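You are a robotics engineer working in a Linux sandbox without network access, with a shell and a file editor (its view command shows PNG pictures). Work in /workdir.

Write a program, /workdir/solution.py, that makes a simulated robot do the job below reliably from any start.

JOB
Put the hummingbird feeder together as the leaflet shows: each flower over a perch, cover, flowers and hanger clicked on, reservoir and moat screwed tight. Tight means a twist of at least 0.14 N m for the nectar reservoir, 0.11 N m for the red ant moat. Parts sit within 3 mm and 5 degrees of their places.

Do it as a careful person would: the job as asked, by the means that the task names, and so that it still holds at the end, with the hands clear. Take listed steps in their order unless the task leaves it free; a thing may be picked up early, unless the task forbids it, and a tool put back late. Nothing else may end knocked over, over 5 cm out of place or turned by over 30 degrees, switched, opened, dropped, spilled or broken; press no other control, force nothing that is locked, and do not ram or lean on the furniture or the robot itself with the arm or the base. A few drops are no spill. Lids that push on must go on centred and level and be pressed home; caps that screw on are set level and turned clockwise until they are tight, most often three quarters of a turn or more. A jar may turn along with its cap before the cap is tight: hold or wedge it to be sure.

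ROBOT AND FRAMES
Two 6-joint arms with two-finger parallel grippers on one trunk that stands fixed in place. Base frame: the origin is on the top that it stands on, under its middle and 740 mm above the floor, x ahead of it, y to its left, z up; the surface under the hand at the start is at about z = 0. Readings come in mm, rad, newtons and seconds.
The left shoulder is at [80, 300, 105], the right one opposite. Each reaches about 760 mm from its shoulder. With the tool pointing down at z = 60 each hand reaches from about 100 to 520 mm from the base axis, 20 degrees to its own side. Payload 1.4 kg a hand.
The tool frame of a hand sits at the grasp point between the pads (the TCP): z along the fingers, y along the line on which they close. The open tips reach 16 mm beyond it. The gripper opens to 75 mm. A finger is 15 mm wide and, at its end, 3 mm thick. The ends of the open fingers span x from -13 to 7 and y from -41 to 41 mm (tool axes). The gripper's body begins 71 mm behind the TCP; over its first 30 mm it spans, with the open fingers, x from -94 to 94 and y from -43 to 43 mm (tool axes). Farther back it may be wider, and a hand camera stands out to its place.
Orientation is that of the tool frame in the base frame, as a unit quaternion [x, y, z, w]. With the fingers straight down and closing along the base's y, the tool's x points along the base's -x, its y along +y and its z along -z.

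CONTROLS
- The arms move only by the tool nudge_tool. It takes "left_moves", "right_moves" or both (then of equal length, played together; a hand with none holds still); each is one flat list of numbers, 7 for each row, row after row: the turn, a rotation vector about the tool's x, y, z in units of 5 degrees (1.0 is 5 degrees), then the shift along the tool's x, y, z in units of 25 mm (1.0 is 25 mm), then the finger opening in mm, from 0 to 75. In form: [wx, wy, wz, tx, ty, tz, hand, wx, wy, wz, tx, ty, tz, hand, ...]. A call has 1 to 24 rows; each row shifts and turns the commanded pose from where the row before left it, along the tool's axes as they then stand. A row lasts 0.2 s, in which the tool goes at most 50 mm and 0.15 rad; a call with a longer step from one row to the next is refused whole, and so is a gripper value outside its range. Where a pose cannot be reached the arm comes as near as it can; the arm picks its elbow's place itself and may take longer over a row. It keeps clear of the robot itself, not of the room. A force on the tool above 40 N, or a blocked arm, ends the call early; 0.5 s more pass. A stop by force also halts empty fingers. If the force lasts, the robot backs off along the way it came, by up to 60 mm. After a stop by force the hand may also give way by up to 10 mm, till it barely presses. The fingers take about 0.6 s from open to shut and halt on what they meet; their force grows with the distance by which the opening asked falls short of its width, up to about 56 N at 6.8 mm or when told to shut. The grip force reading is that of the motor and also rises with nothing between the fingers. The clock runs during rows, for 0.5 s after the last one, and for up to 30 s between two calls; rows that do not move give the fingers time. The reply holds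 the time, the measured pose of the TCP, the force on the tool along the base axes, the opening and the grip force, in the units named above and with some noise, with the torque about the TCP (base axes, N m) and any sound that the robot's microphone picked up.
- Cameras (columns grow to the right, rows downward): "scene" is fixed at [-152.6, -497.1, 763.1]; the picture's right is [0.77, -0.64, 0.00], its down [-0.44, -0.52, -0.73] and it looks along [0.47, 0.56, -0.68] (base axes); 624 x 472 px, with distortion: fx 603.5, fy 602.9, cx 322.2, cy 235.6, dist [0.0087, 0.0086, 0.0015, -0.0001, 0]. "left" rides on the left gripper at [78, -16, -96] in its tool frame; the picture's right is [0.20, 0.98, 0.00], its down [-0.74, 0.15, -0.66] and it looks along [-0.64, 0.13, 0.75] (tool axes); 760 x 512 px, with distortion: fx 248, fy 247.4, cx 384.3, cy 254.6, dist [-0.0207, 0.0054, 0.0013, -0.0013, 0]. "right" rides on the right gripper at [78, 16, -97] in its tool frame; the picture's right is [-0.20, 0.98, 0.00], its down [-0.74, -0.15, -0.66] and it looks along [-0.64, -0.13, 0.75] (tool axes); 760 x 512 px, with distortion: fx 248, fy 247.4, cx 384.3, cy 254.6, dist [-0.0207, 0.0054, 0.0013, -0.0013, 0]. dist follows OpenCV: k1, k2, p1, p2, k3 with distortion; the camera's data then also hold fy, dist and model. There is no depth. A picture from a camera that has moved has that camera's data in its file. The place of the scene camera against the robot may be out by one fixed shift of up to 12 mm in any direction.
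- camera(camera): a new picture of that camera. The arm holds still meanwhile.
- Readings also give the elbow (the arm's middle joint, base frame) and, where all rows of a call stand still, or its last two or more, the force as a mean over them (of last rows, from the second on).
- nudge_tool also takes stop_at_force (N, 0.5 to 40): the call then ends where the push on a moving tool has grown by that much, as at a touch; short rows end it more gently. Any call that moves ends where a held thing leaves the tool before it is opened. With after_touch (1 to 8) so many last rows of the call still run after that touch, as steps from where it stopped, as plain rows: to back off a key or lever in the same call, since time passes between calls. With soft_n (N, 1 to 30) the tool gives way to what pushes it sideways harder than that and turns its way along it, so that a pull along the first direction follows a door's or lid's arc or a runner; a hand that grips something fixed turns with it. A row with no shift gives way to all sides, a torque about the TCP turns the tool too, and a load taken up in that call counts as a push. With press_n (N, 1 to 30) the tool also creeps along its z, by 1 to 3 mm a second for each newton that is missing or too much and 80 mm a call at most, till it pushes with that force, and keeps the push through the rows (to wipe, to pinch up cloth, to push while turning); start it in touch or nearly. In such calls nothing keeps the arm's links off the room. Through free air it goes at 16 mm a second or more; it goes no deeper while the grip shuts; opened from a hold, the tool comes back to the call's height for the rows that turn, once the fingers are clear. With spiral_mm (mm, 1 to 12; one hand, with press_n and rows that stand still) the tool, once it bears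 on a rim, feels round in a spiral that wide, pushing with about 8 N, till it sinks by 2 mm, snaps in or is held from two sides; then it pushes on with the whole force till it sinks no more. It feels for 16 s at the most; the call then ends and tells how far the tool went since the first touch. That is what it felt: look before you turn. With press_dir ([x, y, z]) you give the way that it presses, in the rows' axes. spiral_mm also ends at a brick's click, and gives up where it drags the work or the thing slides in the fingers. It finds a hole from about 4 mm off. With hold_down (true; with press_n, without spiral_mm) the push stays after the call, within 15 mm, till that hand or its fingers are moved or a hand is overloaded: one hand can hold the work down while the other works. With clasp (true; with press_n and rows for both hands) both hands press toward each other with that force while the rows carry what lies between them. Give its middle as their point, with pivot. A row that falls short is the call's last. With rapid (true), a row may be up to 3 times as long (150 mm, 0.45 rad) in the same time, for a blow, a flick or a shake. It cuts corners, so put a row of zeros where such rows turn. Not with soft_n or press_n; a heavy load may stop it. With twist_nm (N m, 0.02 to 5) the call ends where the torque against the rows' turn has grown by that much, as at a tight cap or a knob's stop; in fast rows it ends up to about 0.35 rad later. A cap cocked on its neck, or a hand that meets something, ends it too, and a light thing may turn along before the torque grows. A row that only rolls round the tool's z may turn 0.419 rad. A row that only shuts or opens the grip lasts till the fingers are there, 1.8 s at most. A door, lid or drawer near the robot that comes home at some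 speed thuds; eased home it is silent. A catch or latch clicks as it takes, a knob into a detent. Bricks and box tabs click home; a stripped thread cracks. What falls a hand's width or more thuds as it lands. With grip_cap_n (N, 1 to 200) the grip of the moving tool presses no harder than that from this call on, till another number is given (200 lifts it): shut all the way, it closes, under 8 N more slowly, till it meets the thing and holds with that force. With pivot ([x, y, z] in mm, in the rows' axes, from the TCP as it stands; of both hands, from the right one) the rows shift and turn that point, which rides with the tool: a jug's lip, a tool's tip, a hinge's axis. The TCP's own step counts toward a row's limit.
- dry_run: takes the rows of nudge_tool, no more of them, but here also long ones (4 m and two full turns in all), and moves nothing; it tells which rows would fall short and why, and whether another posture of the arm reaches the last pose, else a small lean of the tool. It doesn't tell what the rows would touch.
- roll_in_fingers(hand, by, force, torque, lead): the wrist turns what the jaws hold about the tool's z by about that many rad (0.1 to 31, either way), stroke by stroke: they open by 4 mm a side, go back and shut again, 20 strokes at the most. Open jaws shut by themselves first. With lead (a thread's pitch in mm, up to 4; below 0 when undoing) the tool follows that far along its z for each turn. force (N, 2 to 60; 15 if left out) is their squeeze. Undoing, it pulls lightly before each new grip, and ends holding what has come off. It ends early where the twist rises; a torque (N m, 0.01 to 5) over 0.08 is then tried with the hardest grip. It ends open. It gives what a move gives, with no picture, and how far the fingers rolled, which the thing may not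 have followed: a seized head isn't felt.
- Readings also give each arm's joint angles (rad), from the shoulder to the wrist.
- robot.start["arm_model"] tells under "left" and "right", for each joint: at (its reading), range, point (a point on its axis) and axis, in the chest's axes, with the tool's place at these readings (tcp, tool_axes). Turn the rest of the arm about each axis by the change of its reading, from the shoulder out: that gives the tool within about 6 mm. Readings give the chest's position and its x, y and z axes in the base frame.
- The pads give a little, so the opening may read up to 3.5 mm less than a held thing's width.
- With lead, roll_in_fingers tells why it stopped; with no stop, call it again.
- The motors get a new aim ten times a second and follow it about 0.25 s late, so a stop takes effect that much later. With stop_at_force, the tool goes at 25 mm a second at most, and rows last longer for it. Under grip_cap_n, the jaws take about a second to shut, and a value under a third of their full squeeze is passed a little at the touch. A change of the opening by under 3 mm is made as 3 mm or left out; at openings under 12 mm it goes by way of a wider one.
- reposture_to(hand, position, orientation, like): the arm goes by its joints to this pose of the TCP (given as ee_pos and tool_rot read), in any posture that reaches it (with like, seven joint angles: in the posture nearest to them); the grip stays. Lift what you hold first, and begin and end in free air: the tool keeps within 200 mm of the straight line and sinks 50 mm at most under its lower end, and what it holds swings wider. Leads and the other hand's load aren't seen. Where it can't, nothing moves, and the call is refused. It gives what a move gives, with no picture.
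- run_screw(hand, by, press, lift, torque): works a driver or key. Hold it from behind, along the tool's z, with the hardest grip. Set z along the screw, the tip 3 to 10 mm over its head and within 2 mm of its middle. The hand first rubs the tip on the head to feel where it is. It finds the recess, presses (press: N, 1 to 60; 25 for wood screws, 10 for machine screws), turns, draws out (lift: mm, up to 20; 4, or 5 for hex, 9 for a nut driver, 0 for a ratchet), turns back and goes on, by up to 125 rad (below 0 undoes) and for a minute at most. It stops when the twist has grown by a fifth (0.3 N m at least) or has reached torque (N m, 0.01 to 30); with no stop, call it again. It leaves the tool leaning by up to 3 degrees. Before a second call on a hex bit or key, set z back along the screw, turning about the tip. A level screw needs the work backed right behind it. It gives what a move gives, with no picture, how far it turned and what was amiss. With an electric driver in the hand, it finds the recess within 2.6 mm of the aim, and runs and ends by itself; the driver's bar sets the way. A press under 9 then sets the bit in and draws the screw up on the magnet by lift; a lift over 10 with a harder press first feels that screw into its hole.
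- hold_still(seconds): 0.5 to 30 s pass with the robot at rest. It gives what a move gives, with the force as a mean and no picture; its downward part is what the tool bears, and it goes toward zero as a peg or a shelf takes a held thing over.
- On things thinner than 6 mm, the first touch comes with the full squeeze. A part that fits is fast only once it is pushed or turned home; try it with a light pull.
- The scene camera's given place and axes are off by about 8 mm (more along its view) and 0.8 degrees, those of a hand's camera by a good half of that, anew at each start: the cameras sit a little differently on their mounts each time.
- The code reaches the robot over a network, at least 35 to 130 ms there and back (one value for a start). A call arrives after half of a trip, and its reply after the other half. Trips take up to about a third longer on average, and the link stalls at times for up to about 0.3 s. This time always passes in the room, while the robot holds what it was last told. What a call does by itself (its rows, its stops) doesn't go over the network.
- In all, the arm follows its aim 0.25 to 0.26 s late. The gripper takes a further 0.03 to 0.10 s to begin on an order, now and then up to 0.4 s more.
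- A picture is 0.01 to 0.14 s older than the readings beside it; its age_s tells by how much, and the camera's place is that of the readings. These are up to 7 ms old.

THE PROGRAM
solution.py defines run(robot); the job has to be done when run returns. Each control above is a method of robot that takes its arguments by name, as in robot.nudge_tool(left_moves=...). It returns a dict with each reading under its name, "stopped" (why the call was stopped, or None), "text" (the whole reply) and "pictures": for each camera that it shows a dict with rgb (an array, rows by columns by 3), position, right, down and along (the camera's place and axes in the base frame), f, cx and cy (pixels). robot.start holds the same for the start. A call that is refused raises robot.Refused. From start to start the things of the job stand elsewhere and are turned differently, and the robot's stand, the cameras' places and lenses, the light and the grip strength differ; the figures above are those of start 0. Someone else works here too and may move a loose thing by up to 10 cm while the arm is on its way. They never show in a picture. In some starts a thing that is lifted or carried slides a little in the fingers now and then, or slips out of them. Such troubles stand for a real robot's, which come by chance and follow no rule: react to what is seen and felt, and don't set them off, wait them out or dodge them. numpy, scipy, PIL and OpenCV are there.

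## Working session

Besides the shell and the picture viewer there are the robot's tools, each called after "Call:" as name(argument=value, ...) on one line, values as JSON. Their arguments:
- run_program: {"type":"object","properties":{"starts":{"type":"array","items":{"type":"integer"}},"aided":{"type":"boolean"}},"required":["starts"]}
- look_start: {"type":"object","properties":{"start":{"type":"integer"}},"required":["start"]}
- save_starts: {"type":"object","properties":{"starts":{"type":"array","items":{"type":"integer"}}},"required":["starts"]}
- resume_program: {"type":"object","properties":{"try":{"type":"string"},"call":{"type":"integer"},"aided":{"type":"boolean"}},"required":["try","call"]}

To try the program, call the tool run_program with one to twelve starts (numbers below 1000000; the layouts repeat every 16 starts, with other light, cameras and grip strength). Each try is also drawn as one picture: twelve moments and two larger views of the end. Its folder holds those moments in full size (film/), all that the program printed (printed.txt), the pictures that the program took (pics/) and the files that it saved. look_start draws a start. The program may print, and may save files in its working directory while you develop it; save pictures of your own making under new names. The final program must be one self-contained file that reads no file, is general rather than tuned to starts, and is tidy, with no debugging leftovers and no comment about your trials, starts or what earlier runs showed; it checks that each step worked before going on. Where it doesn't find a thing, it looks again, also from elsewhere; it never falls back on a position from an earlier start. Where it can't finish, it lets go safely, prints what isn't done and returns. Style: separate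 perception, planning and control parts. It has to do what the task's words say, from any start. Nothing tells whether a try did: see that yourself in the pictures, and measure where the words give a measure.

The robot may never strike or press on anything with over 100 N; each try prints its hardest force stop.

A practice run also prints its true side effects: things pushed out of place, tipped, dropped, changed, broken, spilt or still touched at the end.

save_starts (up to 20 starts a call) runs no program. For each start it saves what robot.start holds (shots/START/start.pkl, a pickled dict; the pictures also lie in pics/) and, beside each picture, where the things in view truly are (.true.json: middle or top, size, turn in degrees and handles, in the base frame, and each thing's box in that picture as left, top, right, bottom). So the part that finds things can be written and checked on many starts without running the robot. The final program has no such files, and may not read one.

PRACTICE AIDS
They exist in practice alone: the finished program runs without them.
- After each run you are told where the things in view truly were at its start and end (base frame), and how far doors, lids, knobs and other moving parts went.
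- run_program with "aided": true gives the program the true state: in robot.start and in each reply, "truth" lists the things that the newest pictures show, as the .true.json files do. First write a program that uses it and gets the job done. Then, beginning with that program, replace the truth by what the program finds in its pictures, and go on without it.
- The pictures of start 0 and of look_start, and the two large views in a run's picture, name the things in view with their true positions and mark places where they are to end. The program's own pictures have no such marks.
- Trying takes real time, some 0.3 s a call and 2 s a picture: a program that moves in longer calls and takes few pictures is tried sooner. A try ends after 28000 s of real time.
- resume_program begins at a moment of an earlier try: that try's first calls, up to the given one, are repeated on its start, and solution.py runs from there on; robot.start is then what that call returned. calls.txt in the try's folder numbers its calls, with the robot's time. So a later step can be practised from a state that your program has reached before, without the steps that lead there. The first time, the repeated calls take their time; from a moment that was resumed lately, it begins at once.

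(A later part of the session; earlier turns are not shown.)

```bash
cd /workdir; cat src/80_task.py
```

```text
# ======================================================================================
# The task: looking, handling parts, and the steps of the leaflet
# ======================================================================================

# Postures for a first look round: the arm's turn inward, the hand's reach and height, its pitch and its turn inward.
SURVEY = ((12, 230, 200, 20, -45), (0, 270, 250, 38, 0), (48, 250, 220, 28, 12), (58, 190, 160, 5, 35),
          (25, 190, 150, 12, -80), (0, 205, 185, 15, 0))
JUST_GRASPED = np.array([0.02, 0.03, 0.04, 1.2, 0.3, 0.8])
JUST_LET_GO = np.array([0.04, 0.04, 0.06, 1.5, 1.5, 2])
SEATED = np.array([0.005, 0.005, 0.02, 0.25, 0.25, 0.3])
SNUG_TWIST, TIGHT_TWIST = 0.22, 0.3  # as read at the wrist, friction included


class Scout:
    """Moves the hands' cameras to where they are needed."""

    def __init__(self, rig):
        self.rig, self.world, self.arms = rig, rig.world, rig.arms

    def park(self, side):
        arm = self.arms[side]
        if norm((arm.model.angles - PARKED) * JOINT_REACH) > 30:
            arm.travel(PARKED)

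    def survey(self):
        for side, arm in self.arms.items():
            for pan, reach, height, pitch, yaw in SURVEY:
                inward = -SIDES[side] * DEG
                if arm.travel(backward(spin(pan * inward) @ shift([reach, 0, height])
                                       @ tool_down(yaw * inward, pitch * DEG))):
                    self.rig.look(side)
        self.rig.look("scene")
        for _ in range(6):
            if self.world.missing():
                self.search(self.world.missing())

    def look_at(self, points, weights, distances, subjects=(), shunned=(), sides=SIDES):
        """Takes a picture of some points with a free hand. Returns its side, or None if no hand can."""
        options = [(value, side, q) for side in sides if not self.arms[side].held
                   for value, q in viewpoints(self.world, side, points, weights, distances, subjects, shunned)]
        for _, side, q in sorted(options, key=lambda option: -option[0]):
            if self.arms[side].travel(q):
                self.rig.look(side)
                return side
        return None

    def look_at_part(self, body, shunned=(), sides=SIDES):
        points = apply(body.world, body.kind.shape.samples(body.kind.shape.radius // 2))
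        nearest = 110 + 1.2 * min(body.kind.shape.radius, 100)
        return self.look_at(points, np.ones(len(points)), (nearest, 2.2 * nearest), [body], shunned, sides)

    def make_out(self, body, tried=None):
        """Looks at a thing from up to three new places until it shows plainly. Tells whether it did."""
        tried = [] if tried is None else tried
        for _ in range(3):
            side = self.look_at_part(body, tried)
            if body not in self.world.bodies or side is None:
                return False
            tried.append(self.world.cameras[side].world[:3, 3])
            if body.seen and body.confirmed and body.turn_known:
                return True
        return False

    def search(self, kinds):
        """Looks for things of these kinds where one was glimpsed, or else where no camera has looked yet."""
        lead = next((body for body in self.world.bodies if body.kind in kinds and not body.confirmed), None)
        if lead is None:
            self.look_at(self.world.floor.places, self.world.floor.interest, (230, 480))
        elif not self.make_out(lead) and lead in self.world.bodies and lead.kind is not LEAFLET:
            self.world.dismiss(lead)

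    def find(self, kind):
        """The parts of a kind that lie about. Searches until there is one."""
        for _ in range(6):
            found = [body for body in self.world.of_kind(kind) if body.confirmed and not body.parent]
            if found:
                return found
            self.search([kind])
        self.world.reconsider(kind)
        raise Setback(f"no {kind.name} in sight")


class Handler:
    """Takes parts, carries them and puts them down."""

    def __init__(self, rig, scout):
        self.rig, self.world, self.arms, self.scout = rig, rig.world, rig.arms, scout
        self.failed_grasps = []

    def free_hands(self, but, keep_clear):
        """Puts down what a hand holds, unless it is of one kind and held well. Opens fingers that were left shut."""
        for arm in self.arms.values():
            if arm.held and (arm.held.kind is not but or arm.held.attempts > 1):
                self.stow(arm.held, keep_clear)
            elif not arm.held and arm.opening == 0:
                self.let_go(arm, min(arm.model.width + 20, 75))

    def release(self):
        """Lowers what a hand still holds until it bears on something, and lets it go there."""
        for arm in self.arms.values():
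            body = arm.held
            if body:
                pose = resting(body.kind, body.world)
                arm.lower(pose @ inverse(body.pose))
                body.anchor(None, body.world, ON_TABLE + GLIDE)
            if arm.opening == 0:
                self.let_go(arm, min(arm.model.width + 20, 75))

    def let_go(self, arm, opening):
        arm.open(opening)
        arm.withdraw()
        self.rig.look(arm.side)

    def approach(self, body, move, hover):
        """Brings the open fingers round a part, with a look on the way. Returns the tool pose."""
        arm, grip, planned = self.arms[move.side], move.grip, body.world

        def correction():
            if body not in self.world.bodies:
                raise Setback(f"the {body.kind.name} isn't where it was")
            motion = nearest_equivalent(body.world, planned, body.kind.period) @ inverse(planned)
            if not (alike(motion @ move.tool, move.tool, 20, 12 * DEG)
                    and is_clear(self.world, move.side, body, motion @ move.tool, grip.opening)):
                raise Setback(f"the {body.kind.name} lies otherwise than was thought")
            return motion
        self.scout.park(other_side(move.side))
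        arm.opening = grip.opening
        arm.travel_to(hover)
        self.rig.look(move.side)
        if body in self.world.bodies and not (body.seen and body.turn_known) and (body.root is body or body.absent):
            self.failed_grasps.append(move)
            if not self.scout.make_out(body) and body in self.world.bodies and not body.parent:
                self.world.dismiss(body)
            raise Setback(f"the {body.kind.name} didn't show plainly")
        hover, tool = correction() @ np.array([hover, move.tool])
        if not alike(hover, arm.tool, 3, 3 * DEG):
            arm.glide(hover)
        arm.glide(tool)
        if grip in FAR_GRIPS:
            self.rig.look(move.side)
            tool = shift(apply(correction() @ move.tool, grip.point) - apply(arm.tool, grip.point)) @ arm.tool
        arm.settle(tool, grip.point, 1.2)
        return tool

    def take(self, body, move):
        arm, grip = self.arms[move.side], move.grip
        tool = self.approach(body, move, move.hover)
        self.failed_grasps.append(move)
        if norm(apply(tool, grip.point) - apply(arm.tool, grip.point)) > 7:
            arm.withdraw()
            raise Setback(f"the fingers don't get round the {body.kind.name}")
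        arm.close(grip)
        self.failed_grasps.pop()
        pose = inverse(arm.tool) @ body.world
        pose[Y, 3] += grip.point[Y] - apply(pose, grip.height * UP)[Y]
        body.grip, body.unsettled, body.fast, body.attempts, body.presses = grip, False, False, 0, 0
        body.anchor(arm.model, arm.tool @ pose, JUST_GRASPED)
        arm.glide(grip.lifted(tool, move.lift))
        self.rig.look(move.side)

    def bring(self, body, goals, fixed=()):
        """Gets a part into a hand that can set it on one of its goals. Returns that move."""
        for _ in range(12):
            if body not in self.world.bodies:
                raise Setback(f"the {body.kind.name} isn't where it was")
            router, held = Router(self.world, body, goals, fixed), isinstance(body.parent, ArmModel)
            move = router.place() if held else router.pick(self.failed_grasps)
            if move is None:
                raise Setback(f"no way to move the {body.kind.name}")
            if held and move.goal is not None:
                return move
            if held:
                self.set_down(body, move)
            elif move.blockers:
                self.stow(move.blockers[0], [*goals.keep_clear, (body.middle, body.kind.shape.radius + 70)],
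                          (*fixed, body))
            else:
                self.take(body, move)
        raise Setback(f"the {body.kind.name} doesn't get nearer to its place")

    def set_down(self, body, move):
        arm, pose, opening = self.arms[move.side], resting(body.kind, move.tool @ body.pose), body.grip.opening
        self.scout.park(other_side(move.side))
        arm.travel_to(move.hover)
        self.rig.look(move.side)
        pose = nearest_equivalent(pose, move.tool @ body.pose, body.kind.period)
        tool = off_table(move.side, pose @ inverse(body.pose), opening)
        if crowding(self.world, body, pose, 3) or not is_clear(self.world, move.side, body, tool, arm.model.width):
            raise Setback(f"the place for the {body.kind.name} isn't free")
        arm.glide(raised(tool, 4))
        arm.ease(raised(tool, arm.lower(tool)))
        body.anchor(None, pose, ON_TABLE + GLIDE)
        self.let_go(arm, opening)

    def stow(self, body, keep_clear, fixed=()):
        """Puts a part out of the way. keep_clear lists circles (centre, radius)."""
        poses = free_poses(self.world, body, keep_clear, 6)
        if len(fixed) > 3 or not len(poses):
            raise Setback(f"no room to put the {body.kind.name} aside")
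        self.set_down(body, self.bring(body, Goals(poses, keep_clear=keep_clear), fixed))


@dataclass(frozen=True, eq=False)
class Step:
    """A step of the leaflet: how the parts of a kind go onto their host."""
    kind: Kind
    host: Kind
    seat: tuple           # where its foot ends in the host's frame; four of a kind sit a quarter turn apart
    entry: float          # the height over the seat at which it meets its host
    rest: float           # the height at which it rests until it is pressed or screwed down
    steepness: float      # the most that the tool may lean as it is put on, in degrees
    period: float = 0     # the turn that is as good as none; 0 if any turn will do
    push: float = 0       # the hardest press
    clicks: bool = False
    lead: float = 0       # the pitch of its thread

    @property
    def seats(self):
        return spin(np.arange(self.kind.count) * QUARTER) @ shift(self.seat)

    @property
    def is_low(self):
        """Whether the part can be pushed sideways without levering the cover off."""
        return self.host in (BASIN, COVER) and not self.lead

    @property
    def engaged(self):
        """The height under which it can't be standing on the rim."""
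        return (self.entry + self.rest) / 2

    def seat_of(self, body):
        """The seat that a part on its host is nearest to, in the host's frame."""
        return self.seats[norm(self.seats[:, :3, 3] - body.pose[:3, 3]).argmin()]


STEPS = (
    Step(BAFFLE, BASIN, (0, 0, 4.3), entry=15.5, rest=0, steepness=40, push=5),
    Step(COVER, BASIN, (0, 0, 19), entry=7, rest=1.5, steepness=30, period=QUARTER, push=35, clicks=True),
    Step(PERCH, BASIN, (PEG_RADIUS, 0, 4.3), entry=16.5, rest=0, steepness=40, period=2 * np.pi, push=14),
    Step(FLOWER, COVER, (SPIGOT_RADIUS, 0, 11), entry=10.5, rest=3, steepness=30, push=32, clicks=True),
    Step(RESERVOIR, COVER, (0, 0, 13.4), entry=15.5, rest=5.3, steepness=100, lead=2.75),
    Step(MOAT, RESERVOIR, (0, 0, 137), entry=11.5, rest=4, steepness=45, lead=1.33),
    Step(HANGER, MOAT, (0, 0, 28), entry=11.5, rest=1.5, steepness=100, push=29, clicks=True))
MISHAPS = (Setback, ArithmeticError, LookupError, ValueError)  # odd pictures or readings can upset the numerics


class Defeat(Exception):
    """A step keeps going wrong."""


class Job:
    """Works through the leaflet."""

    def __init__(self, robot):
        self.rig = Rig(robot)
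        self.world, self.arms = self.rig.world, self.rig.arms
        self.scout = Scout(self.rig)
        self.handler = Handler(self.rig, self.scout)
        self.site, self.surveyed, self.reviewed = None, False, False

    def run(self):
        try:
            self.persist(self.look_round)
            self.persist(self.place_basin)
            for step in STEPS:
                self.persist(self.advance, step)
            self.persist(self.review)
            print("The feeder is put together.")
        except Defeat as reason:
            left = [step.kind.name for step in STEPS if not self.is_done(step)]
            print(f"Giving up: {reason}. Not done: {', '.join(left) or 'the last check'}.")
        self.stand_down()

    def persist(self, action, *arguments, patience=16):
        """Repeats an action until it reports that it is done."""
        reason = "no progress"
        for _ in range(3 * patience):
            try:
                if action(*arguments):
                    return
            except MISHAPS as setback:
                print(f"Trying again: {setback}.")
                reason, patience = setback, patience - 1
                if not patience:
                    break
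        raise Defeat(reason)

    @property
    def keep_clear(self):
        centre = self.world.feeder.world if self.world.feeder else self.site
        return [] if centre is None else [(centre[:3, 3], FEEDER_RADIUS + 15)]

    def stand_down(self):
        """Leaves both hands empty, open and away from the work."""
        for clear_hands in [partial(self.handler.free_hands, None, self.keep_clear)] * 3 + [self.handler.release] * 3:
            try:
                clear_hands()
                for side in SIDES:
                    self.scout.park(side)
                return
            except MISHAPS as setback:
                print(f"Trying again: {setback}.")
        print("The hands couldn't be cleared.")

    def look_round(self):
        if not self.surveyed:
            self.scout.survey()
            self.surveyed = True
        return True

    def place_basin(self):
        """Stands the basin where both arms can work on it."""
        if not self.world.feeder:
            self.handler.free_hands(BASIN, self.keep_clear)
            basin = self.in_hand() or self.scout.find(BASIN)[0]
            if self.site is None:
                self.site = choose_site(self.world, basin)
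            self.handler.set_down(basin, self.handler.bring(basin, Goals(self.site[None], keep_clear=self.keep_clear)))
            if basin.seen and norm((basin.world - self.site)[:3, 3]) < 20:
                self.world.feeder = basin
        return bool(self.world.feeder)

    # The steps

    def in_hand(self):
        return next((arm.held for arm in self.arms.values() if arm.held), None)

    def on_feeder(self, kind):
        return [body for body in self.world.of_kind(kind) if isinstance(body.parent, Body)]

    def host_of(self, step):
        return self.world.feeder if step.host is BASIN else self.on_feeder(step.host)[0]

    def is_done(self, step):
        return sum(body.fast and not body.unsettled for body in self.on_feeder(step.kind)) == step.kind.count

    def advance(self, step):
        """Does the next thing that a step needs. Tells whether the step is done."""
        if POP in self.rig.sounds and self.world.is_covered():
            self.press_stack()
        if self.is_done(step):
            return True
        self.handler.free_hands(step.kind, self.keep_clear)
        body = self.in_hand() or next((body for body in self.on_feeder(step.kind) if body.unsettled or not body.fast),
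                                      None)
        if body is None or body is self.in_hand() or body.unsettled and not self.examine(step, body):
            candidates = [body] if body else self.scout.find(step.kind)
            seats, goals = self.goals_for(step)
            body = self.choose(candidates, goals)
            move = self.handler.bring(body, goals)
            body.attempts += 1
            self.put_on(step, body, move, seats[move.goal])
        elif step.lead and not body.fast:
            self.screw(step, body)
        elif not body.fast:
            self.press_again(step, body)
        return False

    def goals_for(self, step):
        """The step's free seats in the host's frame, and the same as goals for the planner."""
        taken = [body.pose[:3, 3] for body in self.on_feeder(step.kind) if not body.unsettled]
        seats = np.array([seat for seat in step.seats if all(norm(seat[:3, 3] - place) > 20 for place in taken)])
        costs = 0.0
        if step.kind is HANGER:
            seats = seats @ spin(BEARINGS)
            costs = press_costs(self.world, HANGER, self.host_of(step).world @ seats)
        return seats, Goals(raised(self.host_of(step).world @ seats, step.rest), costs, step.entry - step.rest + 16,
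                            step.steepness * DEG, self.keep_clear)

    def choose(self, candidates, goals):
        """The part that is easiest to bring."""
        def cost(body):
            move = Router(self.world, body, goals).pick(self.handler.failed_grasps)
            return move.cost if move else np.inf
        return min(candidates, key=cost) if len(candidates) > 1 else candidates[0]

    def tool_over(self, step, body, move, seat, height):
        """The tool pose at which the part in the hand is at a height over a seat."""
        pose = nearest_equivalent(self.host_of(step).world @ seat, move.tool @ body.pose, step.period)
        return raised(pose, height) @ inverse(body.pose)

    def line_up(self, step, body, move, seat, second_look):
        """Brings the part in the hand just over its seat, by what one camera or both show."""
        arm, host, cameras = self.arms[move.side], self.host_of(step), [move.side]
        self.rig.look(move.side)
        if second_look or not self.feeder_seen() or self.world.uncertainty(body, host) > 0.9:
            cameras += filter(None, [self.scout.look_at_part(body, sides=[other_side(move.side)])])
        for _ in range(3):
            tool, seated = (self.tool_over(step, body, move, seat, height) for height in (step.entry, step.rest))
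            if not alike(seated, move.tool, 20, 12 * DEG) or not is_clear(self.world, move.side, body, seated,
                                                                          arm.model.width):
                raise Setback(f"the {body.kind.name} or the feeder has shifted")
            if alike(raised(tool, 7), arm.tool, 3, 2.5 * DEG):
                return
            arm.hover(tool, body.pose[:3, 3], 7)
            for camera in cameras:
                self.rig.look(camera)

    def feeder_seen(self):
        return any(body.seen for body in self.world.bodies if body.root is self.world.feeder)

    def put_on(self, step, body, move, seat):
        """Lines the part in the hand up with its seat, lowers it, presses it if it can, and lets it go."""
        arm, tool_at = self.arms[move.side], partial(self.tool_over, step, body, move, seat)
        self.scout.park(other_side(move.side))
        arm.travel_to(move.hover)
        for attempt in range(3):
            self.line_up(step, body, move, seat, attempt > 0 or step.kind.count == 1 and step.kind is not BAFFLE)
            self.rig.sounds.discard(SNAP)
            height = step.rest + arm.insert(tool_at(step.entry), body.pose[:3, 3], step.entry - step.rest)
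            if height >= step.engaged:
                self.world.jolt_feeder()
            if step.is_low and step.engaged <= height < step.entry + 3:
                arm.seek()
                height = (arm.tool - tool_at(0))[Z, 3]
            if height < step.engaged:
                break
            arm.glide(tool_at(step.entry + 15), 30)
        else:
            body.attempts += 1
            raise Setback(f"the {body.kind.name} wouldn't go onto its seat")
        if step.kind is COVER:
            self.square_up(step, arm, tool_at)
        self.world.jolt_feeder()
        if step.push and arm.tool[Z, Z] < -np.cos(46 * DEG):
            self.press(step, arm, body, tool_at(step.rest), body.grip)
        height = 0 if body.fast else min(height, step.rest) if body.presses else height
        arm.ease(tool_at(height))
        body.unsettled = True
        body.anchor(self.host_of(step), tool_at(max(height, 0)) @ body.pose, JUST_LET_GO)
        self.handler.let_go(arm, body.grip.opening)

    def square_up(self, step, arm, tool_at):
        """Checks how the cover is turned as it rests on the basin, since it won't turn once it has clicked."""
        for _ in range(3):
            self.rig.look(arm.side)
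            if abs(heading(tool_at(0) @ inverse(arm.tool))) < 1.3 * DEG:
                return
            arm.ease(tool_at(step.rest + 2))
            arm.lower(tool_at(step.rest))

    def press(self, step, arm, body, tool, grip):
        """Presses harder and harder, until the part has clicked or the step's limit is reached."""
        for force in np.arange(5, step.push + 1, 3):
            if not (step.clicks and SNAP in self.rig.sounds):
                arm.bear(force, tool, grip.point)
        body.fast, body.presses = step.clicks and SNAP in self.rig.sounds, body.presses + 1

    def misfit(self, step, body):
        """The seat that a part on the feeder is nearest to, and how far it is from it: sideways, up and round."""
        seat = nearest_equivalent(step.seat_of(body), body.pose, step.period)
        misfit = inverse(seat) @ body.pose
        return seat, norm(misfit[:2, 3]), misfit[Z, 3], heading(misfit)

    def examine(self, step, body):
        """Measures a part that was let go on the feeder, again if it seems amiss. Tells whether it is on a seat."""
        tried = []
        for looks_left in (2, 1, 0):
            seat, sideways, height, turn = self.misfit(step, body)
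            astray = not body.fast and (sideways > 2.5 or height > step.engaged)
            home = height < 2.4 and abs(turn) < 3 * DEG
            if not looks_left or body.seen and not astray and (home or step.clicks or step.lead):
                break
            if not self.scout.make_out(body, tried) and body.absent:
                self.world.forget(body)
                raise Setback(f"the {body.kind.name} is no longer on the feeder")
        if step.lead:
            body.fast &= height < max(2, step.lead)
        elif step.clicks:
            body.fast |= body.presses > 2 and height < step.rest / 2
        else:
            body.fast = home
        if astray or not body.fast and body.presses > 2:
            return False
        pose, deviations = raised(seat, 0 if body.fast else max(height, 0)) @ spin(turn), SEATED * (3 - 2 * body.fast)
        body.unsettled = False
        body.constrain(pose, 3 * SEATED)
        body.anchor(body.parent, body.parent.world @ pose, deviations)
        return True

    def grasp_on_top(self, body, move):
        """Brings the open fingers round a part on the feeder. Returns the tool pose."""
        if move is None:
            raise Setback(f"no way to get at the {body.kind.name} from above")
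        hover = way_out(Room(self.world, move.side, other_parked=True), move.tool, move.grip.opening, 40)
        return self.handler.approach(body, move, hover)

    def press_again(self, step, body):
        """Takes a part that sits on its seat from above, sets it straight and presses it home."""
        move, grip = plan_press(self.world, body), TOP_GRIPS[body.kind]
        tool = self.grasp_on_top(body, move)
        arm = self.arms[move.side]
        arm.close(grip)
        turn = heading(inverse(body.pose) @ nearest_equivalent(step.seat_of(body), body.pose, step.period))
        tool = turned(tool, turn, body.world[:3, 3])
        self.rig.sounds.discard(SNAP)
        self.world.jolt_feeder()
        arm.ease(tool)
        self.press(step, arm, body, tool, grip)
        arm.ease(raised(tool, -step.rest * body.fast))
        body.unsettled = True
        body.anchor(body.parent, body.world @ spin(turn), JUST_LET_GO)
        self.handler.let_go(arm, grip.opening)

    def press_stack(self):
        """Presses the cover and all that is on it home again, after something has popped up."""
        self.handler.free_hands(None, self.keep_clear)
        top = max((body for kind in (COVER, RESERVOIR, MOAT, HANGER) for body in self.on_feeder(kind)),
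                  key=lambda body: body.middle[Z])
        move, grip = plan_press(self.world, top), TOP_GRIPS[top.kind]
        tool = self.grasp_on_top(top, move)
        arm = self.arms[move.side]
        arm.close(grip)
        for force in np.arange(5, max(step.push for step in STEPS) + 1, 3):
            arm.bear(force, tool, grip.point)
        self.rig.sounds.discard(POP)
        arm.bear(0, tool, grip.point)
        self.handler.let_go(arm, grip.opening)

    def screw(self, step, body):
        """Turns a part clockwise, stroke by stroke, until it is tight.

        The hand presses the feeder onto the table, whose friction then holds it against the twist.
        """
        (centre, radius), = self.keep_clear
        for thing in filter(is_loose, list(self.world.bodies)):
            if norm(apply(thing.world, thing.kind.shape.vertices)[:, :2] - centre[:2]).min() < radius - 8:
                self.handler.stow(thing, self.keep_clear)
        (move, arc), grip = plan_stroke(self.world, body), TOP_GRIPS[body.kind]
        tool = self.grasp_on_top(body, move)
        arm, grasp, point = self.arms[move.side], inverse(body.world) @ tool, grip.point
        parts, snug = int(np.ceil(arc / (35 * DEG))), False
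        for _ in range(int((step.rest / step.lead + 2) * 2 * np.pi / arc) + 1):
            arm.close(grip)
            axis, swept, along = body.world[:3, 3], 0, 0
            arm.bear(4, tool, point)
            while swept < arc - 1e-6 and not body.fast:
                arm.bear(7 if snug else 4, turned(tool, -swept, axis), point, -arc / parts, 0 if snug else step.lead)
                body.fast = snug and arm.twist > TIGHT_TWIST
                swept, along = swept + arc / parts, along + arc / parts * (snug + (arm.twist > SNUG_TWIST)) / 2
                snug = arm.twist > SNUG_TWIST
            arm.bear(0, turned(tool, -swept, axis), point)
            self.note_stroke(step, body, swept - along, along)
            if body.fast:
                body.unsettled = True
                body.anchor(body.parent, body.world, JUST_LET_GO)
                self.handler.let_go(arm, grip.opening)
                self.scout.look_at_part(body)
                return
            arm.open(grip.opening)
            self.rig.look(move.side)
            tool = nearest_equivalent(body.world, tool @ inverse(grasp), 0) @ grasp
            arm.swing(tool, swept, body.world[:3, 3])
            arm.settle(tool, point, 2.5)
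        raise Setback(f"the {body.kind.name} doesn't get tight")

    def note_stroke(self, step, body, screwed, along):
        """Expects the part to have gone down its thread, and the feeder to have turned along."""
        sunk = min(screwed * step.lead / (2 * np.pi), max(body.pose[Z, 3] - step.seat[Z], 0))
        body.anchor(body.parent, raised(body.world, -sunk), 2 * SEATED)
        feeder = self.world.feeder
        feeder.anchor(None, feeder.world @ spin(-along), ON_TABLE + [0, 0, 0.03 + min(along, 0.2), 3, 3, 0])

    def review(self):
        """Measures once more how the perches stand, since only friction holds them."""
        step = next(step for step in STEPS if step.kind is PERCH)
        if not self.reviewed:
            self.reviewed = True
            for body in self.on_feeder(PERCH):
                body.unsettled, body.seen = True, False
                body.anchor(body.parent, body.world, SEATED + [0, 0, 0.06, 0, 0, 1])
        return self.advance(step)


def run(robot):
    Job(robot).run()
```

```bash
cd /workdir; cat src/65_grasps.py
```

```text
# ======================================================================================
# Planning: grasps, regrasps and the work spot
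# ======================================================================================

BEARINGS = np.arange(24) * 15 * DEG
FEEDER_RADIUS = 122


@dataclass(frozen=True, eq=False)
class Grip:
    """A way to hold a part: by a round stretch of it, from any bearing and at various pitches."""
    kind: Kind
    height: float        # where on the part's axis the pads close
    point: tuple         # the same point in the tool frame
    width: float
    opening: float
    force: float
    pitches: tuple       # degrees between the tool and the part's axis
    rolls: tuple = (0,)  # degrees about the tool's z
    cost: float = 0
    slant: float = 0     # how far the hand draws back for each millimetre that it lifts
    lean: float = 0      # for a stretch that is round about another axis: degrees between the two

    @cached_property
    def grasps(self):
        """Tool poses in the part's frame, by bearing and attitude."""
        pitch, roll = lattice(self.pitches, self.rolls).T * DEG
        return (raised(spin(self.lean * DEG, X), self.height) @ tool_down(BEARINGS[:, None], pitch) @ spin(roll)
                @ shift(-np.array(self.point)))

    @lru_cache(maxsize=None)
    def penalties(self, side):
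        """The cost of each grasp; infinite if the hand would touch the part elsewhere, or miss it."""
        def gaps(opening):
            hand = hand_spheres(side, round(opening))
            points = apply(self.grasps.reshape(-1, 4, 4), hand[:, :3])
            return self.kind.shape.gaps(points, hand[:, 3], 3).min(1).reshape(self.grasps.shape[:2])
        usable = (np.minimum(gaps(self.opening), gaps(self.width + 7)) > 1.2) & (gaps(self.width) < 0.5)
        return np.where(usable, self.cost, np.inf)

    def lifted(self, tools, lift):
        return raised(shift(-self.slant * lift * tools[..., :3, Z] * [1, 1, 0]) @ tools, lift)


def with_makeshifts(usual, *changes):
    """The usual grip on a part, and variants of it for a part that lies awkwardly."""
    return (usual, *[replace(usual, **{"cost": 1, **change}) for change in changes])


FROM_ABOVE = (-30, -20, -10, 0, 10, 20, 28, 36, 43, 49)
FROM_BEYOND = dict(pitches=(-37, -33, -28, -23), point=(0, 0, 11))  # for a part that lies close to the arm's base
GRIPS = {grips[0].kind: grips for grips in (
    with_makeshifts(Grip(BASIN, 15.2, (0, 0, 8), 10, 32, 45, FROM_ABOVE)),
    with_makeshifts(Grip(BAFFLE, 13.5, (0, 0, 8), 21, 40, 35, FROM_ABOVE)),
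    with_makeshifts(Grip(COVER, 23, (0, 0, 8), 37.6, 58, 45, FROM_ABOVE)),
    with_makeshifts(Grip(PERCH, 13, (0, 0, 8), 15.6, 32, 30, FROM_ABOVE), dict(FROM_BEYOND, height=15)),
    with_makeshifts(Grip(FLOWER, 18, (0, 0, 8), 26.7, 42, 40, FROM_ABOVE), FROM_BEYOND),
    with_makeshifts(Grip(RESERVOIR, 92, (0, 0, 1), 58, 75, 25, (50, 58, 66, 74, 82, 90, 105, 120, 135)),
                    dict(pitches=(-60, -75, -90, -105, -120)),
                    dict(pitches=(-90, 66, 90, 120), height=62, point=(0, 0, 5)),
                    dict(pitches=(-90, 66, 90, 120), height=110, point=(0, 0, 5)),
                    dict(pitches=(-115, -90, 90, 115, 140), height=6.5, point=(1, 0, 11), width=27.7, opening=48,
                         force=50, cost=3)),
    with_makeshifts(Grip(MOAT, 13, (0, 0, 7), 49, 68, 25, FROM_ABOVE)),
    with_makeshifts(Grip(HANGER, 14.2, (0, 0, 11), 16.8, 34, 25, (60, 68, 76, 84, 92)),
                    dict(pitches=(104, 116), point=(3, 0, 13)),
                    dict(pitches=(-56, -68, -80), height=13.5, point=(-6, 0, 11)),
                    dict(pitches=(-130, -115, -100, -85, 100, 115, 130, 140, 150), height=1.5, point=(-2, 0, 10),
                         width=29, opening=46, cost=1.5),
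                    dict(pitches=(90,), rolls=(-90, 90), height=31, point=(0, 0, 14.5), width=62, opening=75,
                         cost=2.5)))}


def far_grip(kind, height, cost=2, **changes):
    """A grip with the fingertips and a hand that is nearly flat."""
    usual = dict(point=(4.5, 0, 14), pitches=(50, 53, 56, 59, 62, 65), rolls=(-34, -18, 0, 18, 34), slant=0.7)
    return replace(GRIPS[kind][0], height=height, cost=cost, **{**usual, **changes})


# Further grips for a part that lies far away, or has toppled.
FAR_GRIPS = (
    far_grip(BAFFLE, 14.5), far_grip(COVER, 25.5), far_grip(PERCH, 16),
    far_grip(FLOWER, 18, 1, point=(3, 0, 12), rolls=(0,)), far_grip(FLOWER, 18.5),
    far_grip(FLOWER, 19.5, 3, point=(5.5, 0, 17.5)),
    far_grip(MOAT, 20, 1, point=(3, 0, 12), rolls=(0,)), far_grip(MOAT, 35, width=7.7, opening=24),
    far_grip(RESERVOIR, 75, point=(0, 0, 8), pitches=(25, 35, 45, 135, 145, 155), rolls=(-30, 0, 30)),
    *[far_grip(HANGER, 45.9, 3, point=(3, 13.9 * side, 14), width=4.5, opening=17, lean=lean, rolls=(0,),
               pitches=(20, 28, 36, 43, 50, 56)) for side in (-1, 1) for lean in (-90, 90)])
# The grips for screwing or pressing a part that stands on the feeder.
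TOP_GRIPS = {grip.kind: grip for grip in (
    *[GRIPS[kind][0] for kind in (BAFFLE, COVER, PERCH, FLOWER)],
    Grip(RESERVOIR, 108, (0, 0, 2), 58, 75, 22, (5, 10, 15, 20, 25, 30)),
    Grip(MOAT, 14, (0, 0, 6), 49, 75, 22, (20, 24, 28, 32, 36, 42)),
    Grip(HANGER, 16, (0, 0, 10), 16.8, 38, 35, (20, 24, 28, 32, 36, 42)))}


def equivalents(pose, period):
    """The pose with all the turns about its own z that look the same."""
    return pose[..., None, :, :] @ spin(BEARINGS[::max(1, round(period / BEARINGS[1]))])


def nearest_equivalent(pose, like, period):
    turn = heading(inverse(pose) @ like)
    return pose @ spin(np.round(turn / period) * period if period else turn)


def resting(kind, pose):
    """The pose, moved up or down until the part touches the table."""
    return raised(pose, -apply(pose, kind.shape.vertices)[:, Z].min())


def is_loose(body):
    """Whether it is a part that lies about and may be put elsewhere."""
    return body.kind in PARTS and body.kind is not BASIN and not body.parent


def table_gaps(side, tools, opening):
    """By how much the hand at each pose stays above the table, beyond a margin."""
    hand = hand_spheres(side, round(opening))
    return (tools[..., Z, :] @ np.c_[hand[:, :3], np.ones(len(hand))].T - 1.12 * hand[:, 3] - 1.4).min(-1)


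def off_table(side, tools, opening):
    """The tool poses, raised by a few millimetres where the hand would touch the table."""
    return raised(tools, (0.01 - table_gaps(side, tools, opening)).clip(0, 7))


class Bench:
    """Rates tool poses for one arm; lower is better, and infinite is impossible."""
    BLOCKED = 7

    def __init__(self, world, side, body, fixed=()):
        self.room = Room(world, side, without=[body, *world.carried_by(body)], other_parked=True)
        self.loose = np.array([is_loose(thing) and thing not in fixed for thing in self.room.things], bool)

    def costs(self, tools, grip, lift, allowed=True, collisions=True):
        """Cost of having the open hand at each pose and `lift` above it."""
        result, opening = np.full(tools.shape[:-2], np.inf), grip.opening
        usable = allowed & (tools[..., Z, Z] < 0.1)
        usable[usable] = table_gaps(self.room.side, tools[usable], opening) > 0
        q, spare = self.room.reach(np.stack([tools[usable], grip.lifted(tools[usable], lift)]))
        reached = spare.min(0) > 0
        usable[usable], q, spare = reached, q[:, reached], spare.min(0)[reached]
        tilts = np.arccos(-tools[usable][:, Z, Z].clip(-1, 1))
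        costs = 0.8 * ramp(-spare, -0.3, 0) ** 2 + 0.6 * tilts ** 2 + 2 * tools[usable][:, Z, Y] ** 2
        costs += 0.5 * ramp(-q[0, :, ELBOW], -1, -0.6)
        if collisions and len(costs):
            low, high = (self.room.clearance(angles, opening) for angles in q)
            gaps, robot = np.minimum(low.things, high.things), np.minimum(low.robot, high.robot)
            blocked = np.where(self.loose, self.BLOCKED, np.inf)
            costs += np.where(gaps > 2, 1.2 * ramp(-gaps, -14, -2) ** 2, blocked).sum(1)
            costs += np.where(robot > 2, ramp(-robot, -25, -2) ** 2, np.inf) + high.overhang / 20
        result[usable] = costs
        return result

    def blockers(self, tool, grip, lift):
        q = self.room.reach(np.stack([tool, grip.lifted(tool, lift)]))[0]
        gaps = self.room.clearance(q, grip.opening).things.min(0)
        return [thing for thing, gap in zip(self.room.things, gaps) if gap <= 2]


def is_clear(world, side, body, tool, opening):
    """Whether the hand can be at a tool pose without touching anything but the part."""
    room = Room(world, side, without=[body, *world.carried_by(body)], other_parked=True)
    q, spare = room.reach(tool[None])
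    return spare[0] > -room.JOINT_MARGIN and room.clearance(q, opening).things.min(initial=ROOMY) > 0.3


def crowding(world, body, pose, margin):
    """The things on the table that would be too near to a part at that pose."""
    points = apply(pose, body.kind.shape.samples(5))
    return [thing for thing in world.bodies if thing is not body and not thing.parent and thing is not world.feeder
            and thing.kind.shape.gaps(apply(inverse(thing.world), points), 0, margin).min() < margin]


def free_table(world, body, keep_clear):
    """A function that tells how far places on the table are from all that a part has to keep clear of."""
    cell, origin = 5, np.array([-100, -700])
    places = lattice(np.arange(170), np.arange(281)) * cell + origin
    free = world.floor.beyond(places) < 15
    bases = [(arm.base.world[:3, 3], 105) for arm in world.arms.values()]
    for centre, radius in [(np.zeros(3), 125), *bases, *keep_clear]:
        free &= norm(places - centre[:2]) > radius - 15
    free = np.pad(free.reshape(170, 281)[1:-1, 1:-1], 1)

    def cells(points):
        return tuple(np.moveaxis(np.round((points[..., :2] - origin) / cell).astype(int).clip(0, [169, 280]), -1, 0))
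    for thing in world.bodies:
        if thing is not body and not isinstance(thing.parent, ArmModel):
            free[cells(apply(thing.world, thing.kind.shape.samples(4)))] = False
    distances = cell * cv2.distanceTransform(np.uint8(free), cv2.DIST_L2, 5)
    return lambda points: distances[cells(points)]


def free_poses(world, body, keep_clear, count):
    """Poses in which a part can be laid down, at up to so many spots that lie well apart."""
    kind, spots = body.kind, lattice(np.arange(90, 540, 20), np.arange(-560, 561, 20))
    rests = np.array([spin(yaw) @ rest for rest in kind.rests()
                      for yaw in np.arange(0, max(kind.period_at(rest), 1e-3), 30 * DEG)])
    outlines = apply(rests, kind.shape.samples(kind.shape.radius // 4))[..., :2]
    gaps = free_table(world, body, keep_clear)(spots[:, None, None] + outlines).min(2).clip(max=ROOMY)
    reaches = np.array([norm(spots - arm.base.world[:2, 3]) for arm in world.arms.values()])
    values = (np.where(gaps > 16, gaps / ROOMY, 0).mean(1) - ramp(reaches.min(0), 330, 520)
              - ramp(-reaches.min(0), -200, -120) - 0.5 * ramp(reaches.max(0), 450, 600))
    values[gaps.max(1) <= 16], poses = -np.inf, []
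    while len(poses) < count and np.isfinite(values.max()):
        best = values.argmax()
        poses.append(shift(spots[best]) @ rests[gaps[best] > 16])
        values[norm(spots - spots[best]) < 55] = -np.inf
    return np.concatenate(poses + [rests[:0]])


@dataclass
class Goals:
    """Where a part is to go."""
    poses: np.ndarray
    costs: np.ndarray = 0.0
    lift: float = 35               # the height from which it is lowered there
    steepness: float = np.pi       # the most that the tool may lean there
    keep_clear: tuple = ()         # circles (centre, radius) in which it is not put down on the way


@dataclass
class Move:
    """A tool pose at which to take a part or to let it go."""
    side: str
    tool: np.ndarray
    grip: Grip
    lift: float = 35
    cost: float = 0
    blockers: tuple = ()
    goal: int = None

    @property
    def hover(self):
        return self.grip.lifted(self.tool, self.lift)


class Router:
    """Finds the hands, grasps and stopovers on the table by which a part gets to one of its goals."""
    STOPOVER = 1.6

    def __init__(self, world, body, goals, fixed=()):
        self.world, self.body, self.goals, self.grips = world, body, goals, GRIPS[body.kind]
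        if not body.parent and (body.kind in world.fallen or not within_reach(body.middle, 520)):
            self.grips += tuple(grip for grip in FAR_GRIPS if grip.kind is body.kind)
        self.benches = {side: Bench(world, side, body, fixed) for side in SIDES}
        self.crowds = [crowding(world, body, pose, 8) for pose in goals.poses]
        self.goal_costs = goals.costs + np.array([
            sum(Bench.BLOCKED if is_loose(thing) and thing not in fixed else np.inf for thing in crowd)
            for crowd in self.crowds])
        self.checked = set()

    def grasp_costs(self, poses, lift, steepness=np.pi, collisions=True):
        """Costs by pose, hand, bearing and attitude, the attitudes of all grips in a row."""
        def costs(side, grip):
            tools, penalties = poses[:, None, None] @ grip.grasps, grip.penalties(side)
            allowed = (penalties < np.inf) & (tools[..., Z, Z] <= -np.cos(steepness))
            return self.benches[side].costs(tools, grip, lift, allowed, collisions) + penalties
        return np.stack([np.concatenate([costs(side, grip) for grip in self.grips], -1) for side in SIDES], 1)

    def pooled(self, costs):
        """Gives each grasp the least cost of those that hold the part in a way that looks the same."""
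        step = max(1, round(self.body.kind.period / BEARINGS[1]))
        turns = costs.reshape(*costs.shape[:-2], len(BEARINGS) // step, step, costs.shape[-1])
        return np.repeat(turns.min(-3, keepdims=True), turns.shape[-3], -3).reshape(costs.shape)

    @cached_property
    def finishing(self):
        """Costs by goal, hand, bearing and attitude of setting the part in its place."""
        costs = self.grasp_costs(self.goals.poses, self.goals.lift, self.goals.steepness)
        return self.pooled(costs) + self.goal_costs[:, None, None, None]

    @cached_property
    def stopovers(self):
        return free_poses(self.world, self.body, self.goals.keep_clear, 14)

    @cached_property
    def handling(self):
        """Costs of the grasps at the stopovers. Collisions are looked into only where it matters."""
        return self.pooled(self.grasp_costs(self.stopovers, Move.lift, collisions=False))

    def onward(self):
        """For each stopover, the cost of getting on from there."""
        holding = self.finishing.min(0)
        for _ in range(3):
            lying = (self.handling + holding).min((1, 2, 3)) + self.STOPOVER
            holding = np.minimum(holding, (self.handling + lying[:, None, None, None]).min(0))
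        return lying

    def best_stopover(self, arrival, limit):
        """The stopover with the least cost of arriving (a function) and getting on, if that is under a limit."""
        while limit > self.STOPOVER + 0.6 and len(self.stopovers):
            totals = arrival() + self.onward()
            best = totals.argmin()
            if totals[best] >= limit:
                break
            if best in self.checked:
                return best, totals[best]
            self.checked.add(best)
            self.handling[best] = self.pooled(self.grasp_costs(self.stopovers[best][None], Move.lift))[0]
        return None, limit

    def pick(self, shunned=()):
        """The move with which to take the part where it lies, or None. Shunned moves didn't work."""
        pose, sides, usual = self.body.world, list(SIDES), self.grips[0]
        grips = [grip for grip in self.grips for _ in grip.grasps[0]]
        tools = pose @ np.concatenate([grip.grasps for grip in self.grips], 1)
        tips = apply(pose, usual.height * UP)[Z] + usual.point[Z] - 16
        lift = np.clip(apply(pose, self.body.kind.shape.vertices)[:, Z].max() + 18 - tips, 32, 60)
        taking = self.grasp_costs(pose[None], lift)[0]
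        for move in shunned:
            differences = (tools - move.tool)[..., :3, :]
            similar = (norm(norm(differences[..., :3])) < 0.6) & (norm(differences[..., 3]) < 30)
            taking[sides.index(move.side)] += 1.5 * similar
        direct = taking + self.finishing
        stopover, cost = self.best_stopover(lambda: (taking + self.handling).min((1, 2, 3)), direct.min())
        if not np.isfinite(cost):
            return None
        totals = direct if stopover is None else (taking + self.handling[stopover])[None]
        _, hand, bearing, attitude = np.unravel_index(totals.argmin(), totals.shape)
        side, tool, grip = sides[hand], tools[bearing, attitude], grips[attitude]
        blockers = self.benches[side].blockers(tool, grip, lift)
        if stopover is None:
            blockers += self.finish(side, inverse(pose) @ tool, grip).blockers
        return Move(side, tool, grip, lift, cost, blockers)

    def holding(self, poses, side, grasp, grip):
        """Tool poses that hold the part at each of the poses, in all the turns that look the same."""
        return off_table(side, equivalents(poses, self.body.kind.period) @ grasp, grip.opening)

    def finish(self, side, grasp, grip):
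        """The best way to set the part on a goal with the grasp that it has."""
        bench, tools, lift = self.benches[side], self.holding(self.goals.poses, side, grasp, grip), self.goals.lift
        costs = bench.costs(tools, grip, lift, tools[..., Z, Z] <= -np.cos(self.goals.steepness + 4 * DEG))
        costs += self.goal_costs[:, None]
        best = np.unravel_index(costs.argmin(), costs.shape)
        blockers = bench.blockers(tools[best], grip, lift) + self.crowds[best[0]] if costs[best] < np.inf else []
        return Move(side, tools[best], grip, lift, costs[best], blockers, best[0])

    def place(self):
        """Where to bring the part that is in a hand: to a goal, or else to a stopover. None if nowhere."""
        side, grasp, grip = self.body.parent.side, inverse(self.body.pose), self.body.grip
        direct = self.finish(side, grasp, grip)
        if not direct.blockers and direct.cost < self.STOPOVER + 2:
            return direct
        tools = self.holding(self.stopovers, side, grasp, grip)
        costs = self.benches[side].costs(tools, grip, Move.lift)
        costs[costs > Bench.BLOCKED] = np.inf
        limit = np.inf if direct.blockers else direct.cost
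        stopover, cost = self.best_stopover(lambda: costs.min(1), limit)
        if stopover is None and limit < np.inf:
            return direct
        if not np.isfinite(costs).any():
            return None
        stopover = costs.min(1).argmin() if stopover is None else stopover
        return Move(side, tools[stopover, costs[stopover].argmin()], grip, cost=cost)


def top_grasp_costs(world, kind, poses, body=None):
    """Tool poses for screwing or pressing a part at poses on the feeder, and their costs, for each hand."""
    grip, result = TOP_GRIPS[kind], {}
    for side in SIDES:
        tools = poses[..., None, None, :, :] @ grip.grasps
        bench = Bench(world, side, body or world.of_kind(kind)[0], fixed=world.bodies)
        allowed = (grip.penalties(side) == 0) & (tools[..., Z, Z] < -np.cos(43 * DEG))
        result[side] = tools, bench.costs(tools, grip, 6, allowed)
    return result


def press_costs(world, kind, poses):
    """For each pose, the cost of the best grasp for pressing a part home there."""
    return np.min([costs.min((-2, -1)) for _, costs in top_grasp_costs(world, kind, poses).values()], 0)


def plan_press(world, body):
    """The hand and the tool pose with which to press a part home, or None."""
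    options = [(costs.min(), side, tools[np.unravel_index(costs.argmin(), costs.shape)])
               for side, (tools, costs) in top_grasp_costs(world, body.kind, body.world, body).items()]
    cost, side, tool = min(options, key=lambda option: option[0])
    return Move(side, tool, TOP_GRIPS[body.kind]) if np.isfinite(cost) else None


def plan_stroke(world, body):
    """The hand and the tool pose from which a part can be turned farthest clockwise (or None), and how far."""
    best, most = (None, 0), -np.inf
    for side, (tools, costs) in top_grasp_costs(world, body.kind, body.world, body).items():
        for first, pitch in np.argwhere(costs < 3):
            run = costs[(first - np.arange(10)) % len(BEARINGS), pitch]
            count = int(np.cumprod(run < 3).sum())
            value = count - 1 - 3 * run[:count].mean()
            if count > 2 and value > most:
                best, most = (Move(side, tools[first, pitch], TOP_GRIPS[body.kind]), (count - 1) * BEARINGS[1]), value
    return best


def choose_site(world, basin):
    """A pose for the basin where both arms work well and few things have to be put aside."""
    places = lattice(np.arange(225, 380, 5), np.arange(-130, 131, 5), [12])
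    costs = ((places[:, X] - 285) / 45) ** 2 + (places[:, Y] / 65) ** 2
    for body in world.bodies:
        if body.root is not basin:
            gaps = body.kind.shape.gaps(apply(inverse(body.world), places), 0, 200)
            if body.kind in PARTS:
                costs += 0.7 * ramp(-gaps, -110, -100) + 0.4 * ramp(-gaps, -145, -110)
            else:
                costs += (ramp(-gaps, -FEEDER_RADIUS - (60 if body.kind is LEAFLET else 35), -FEEDER_RADIUS) * 4) ** 2
    return shift(places[costs.argmin(), :2]) @ spin(QUARTER / 2)
```

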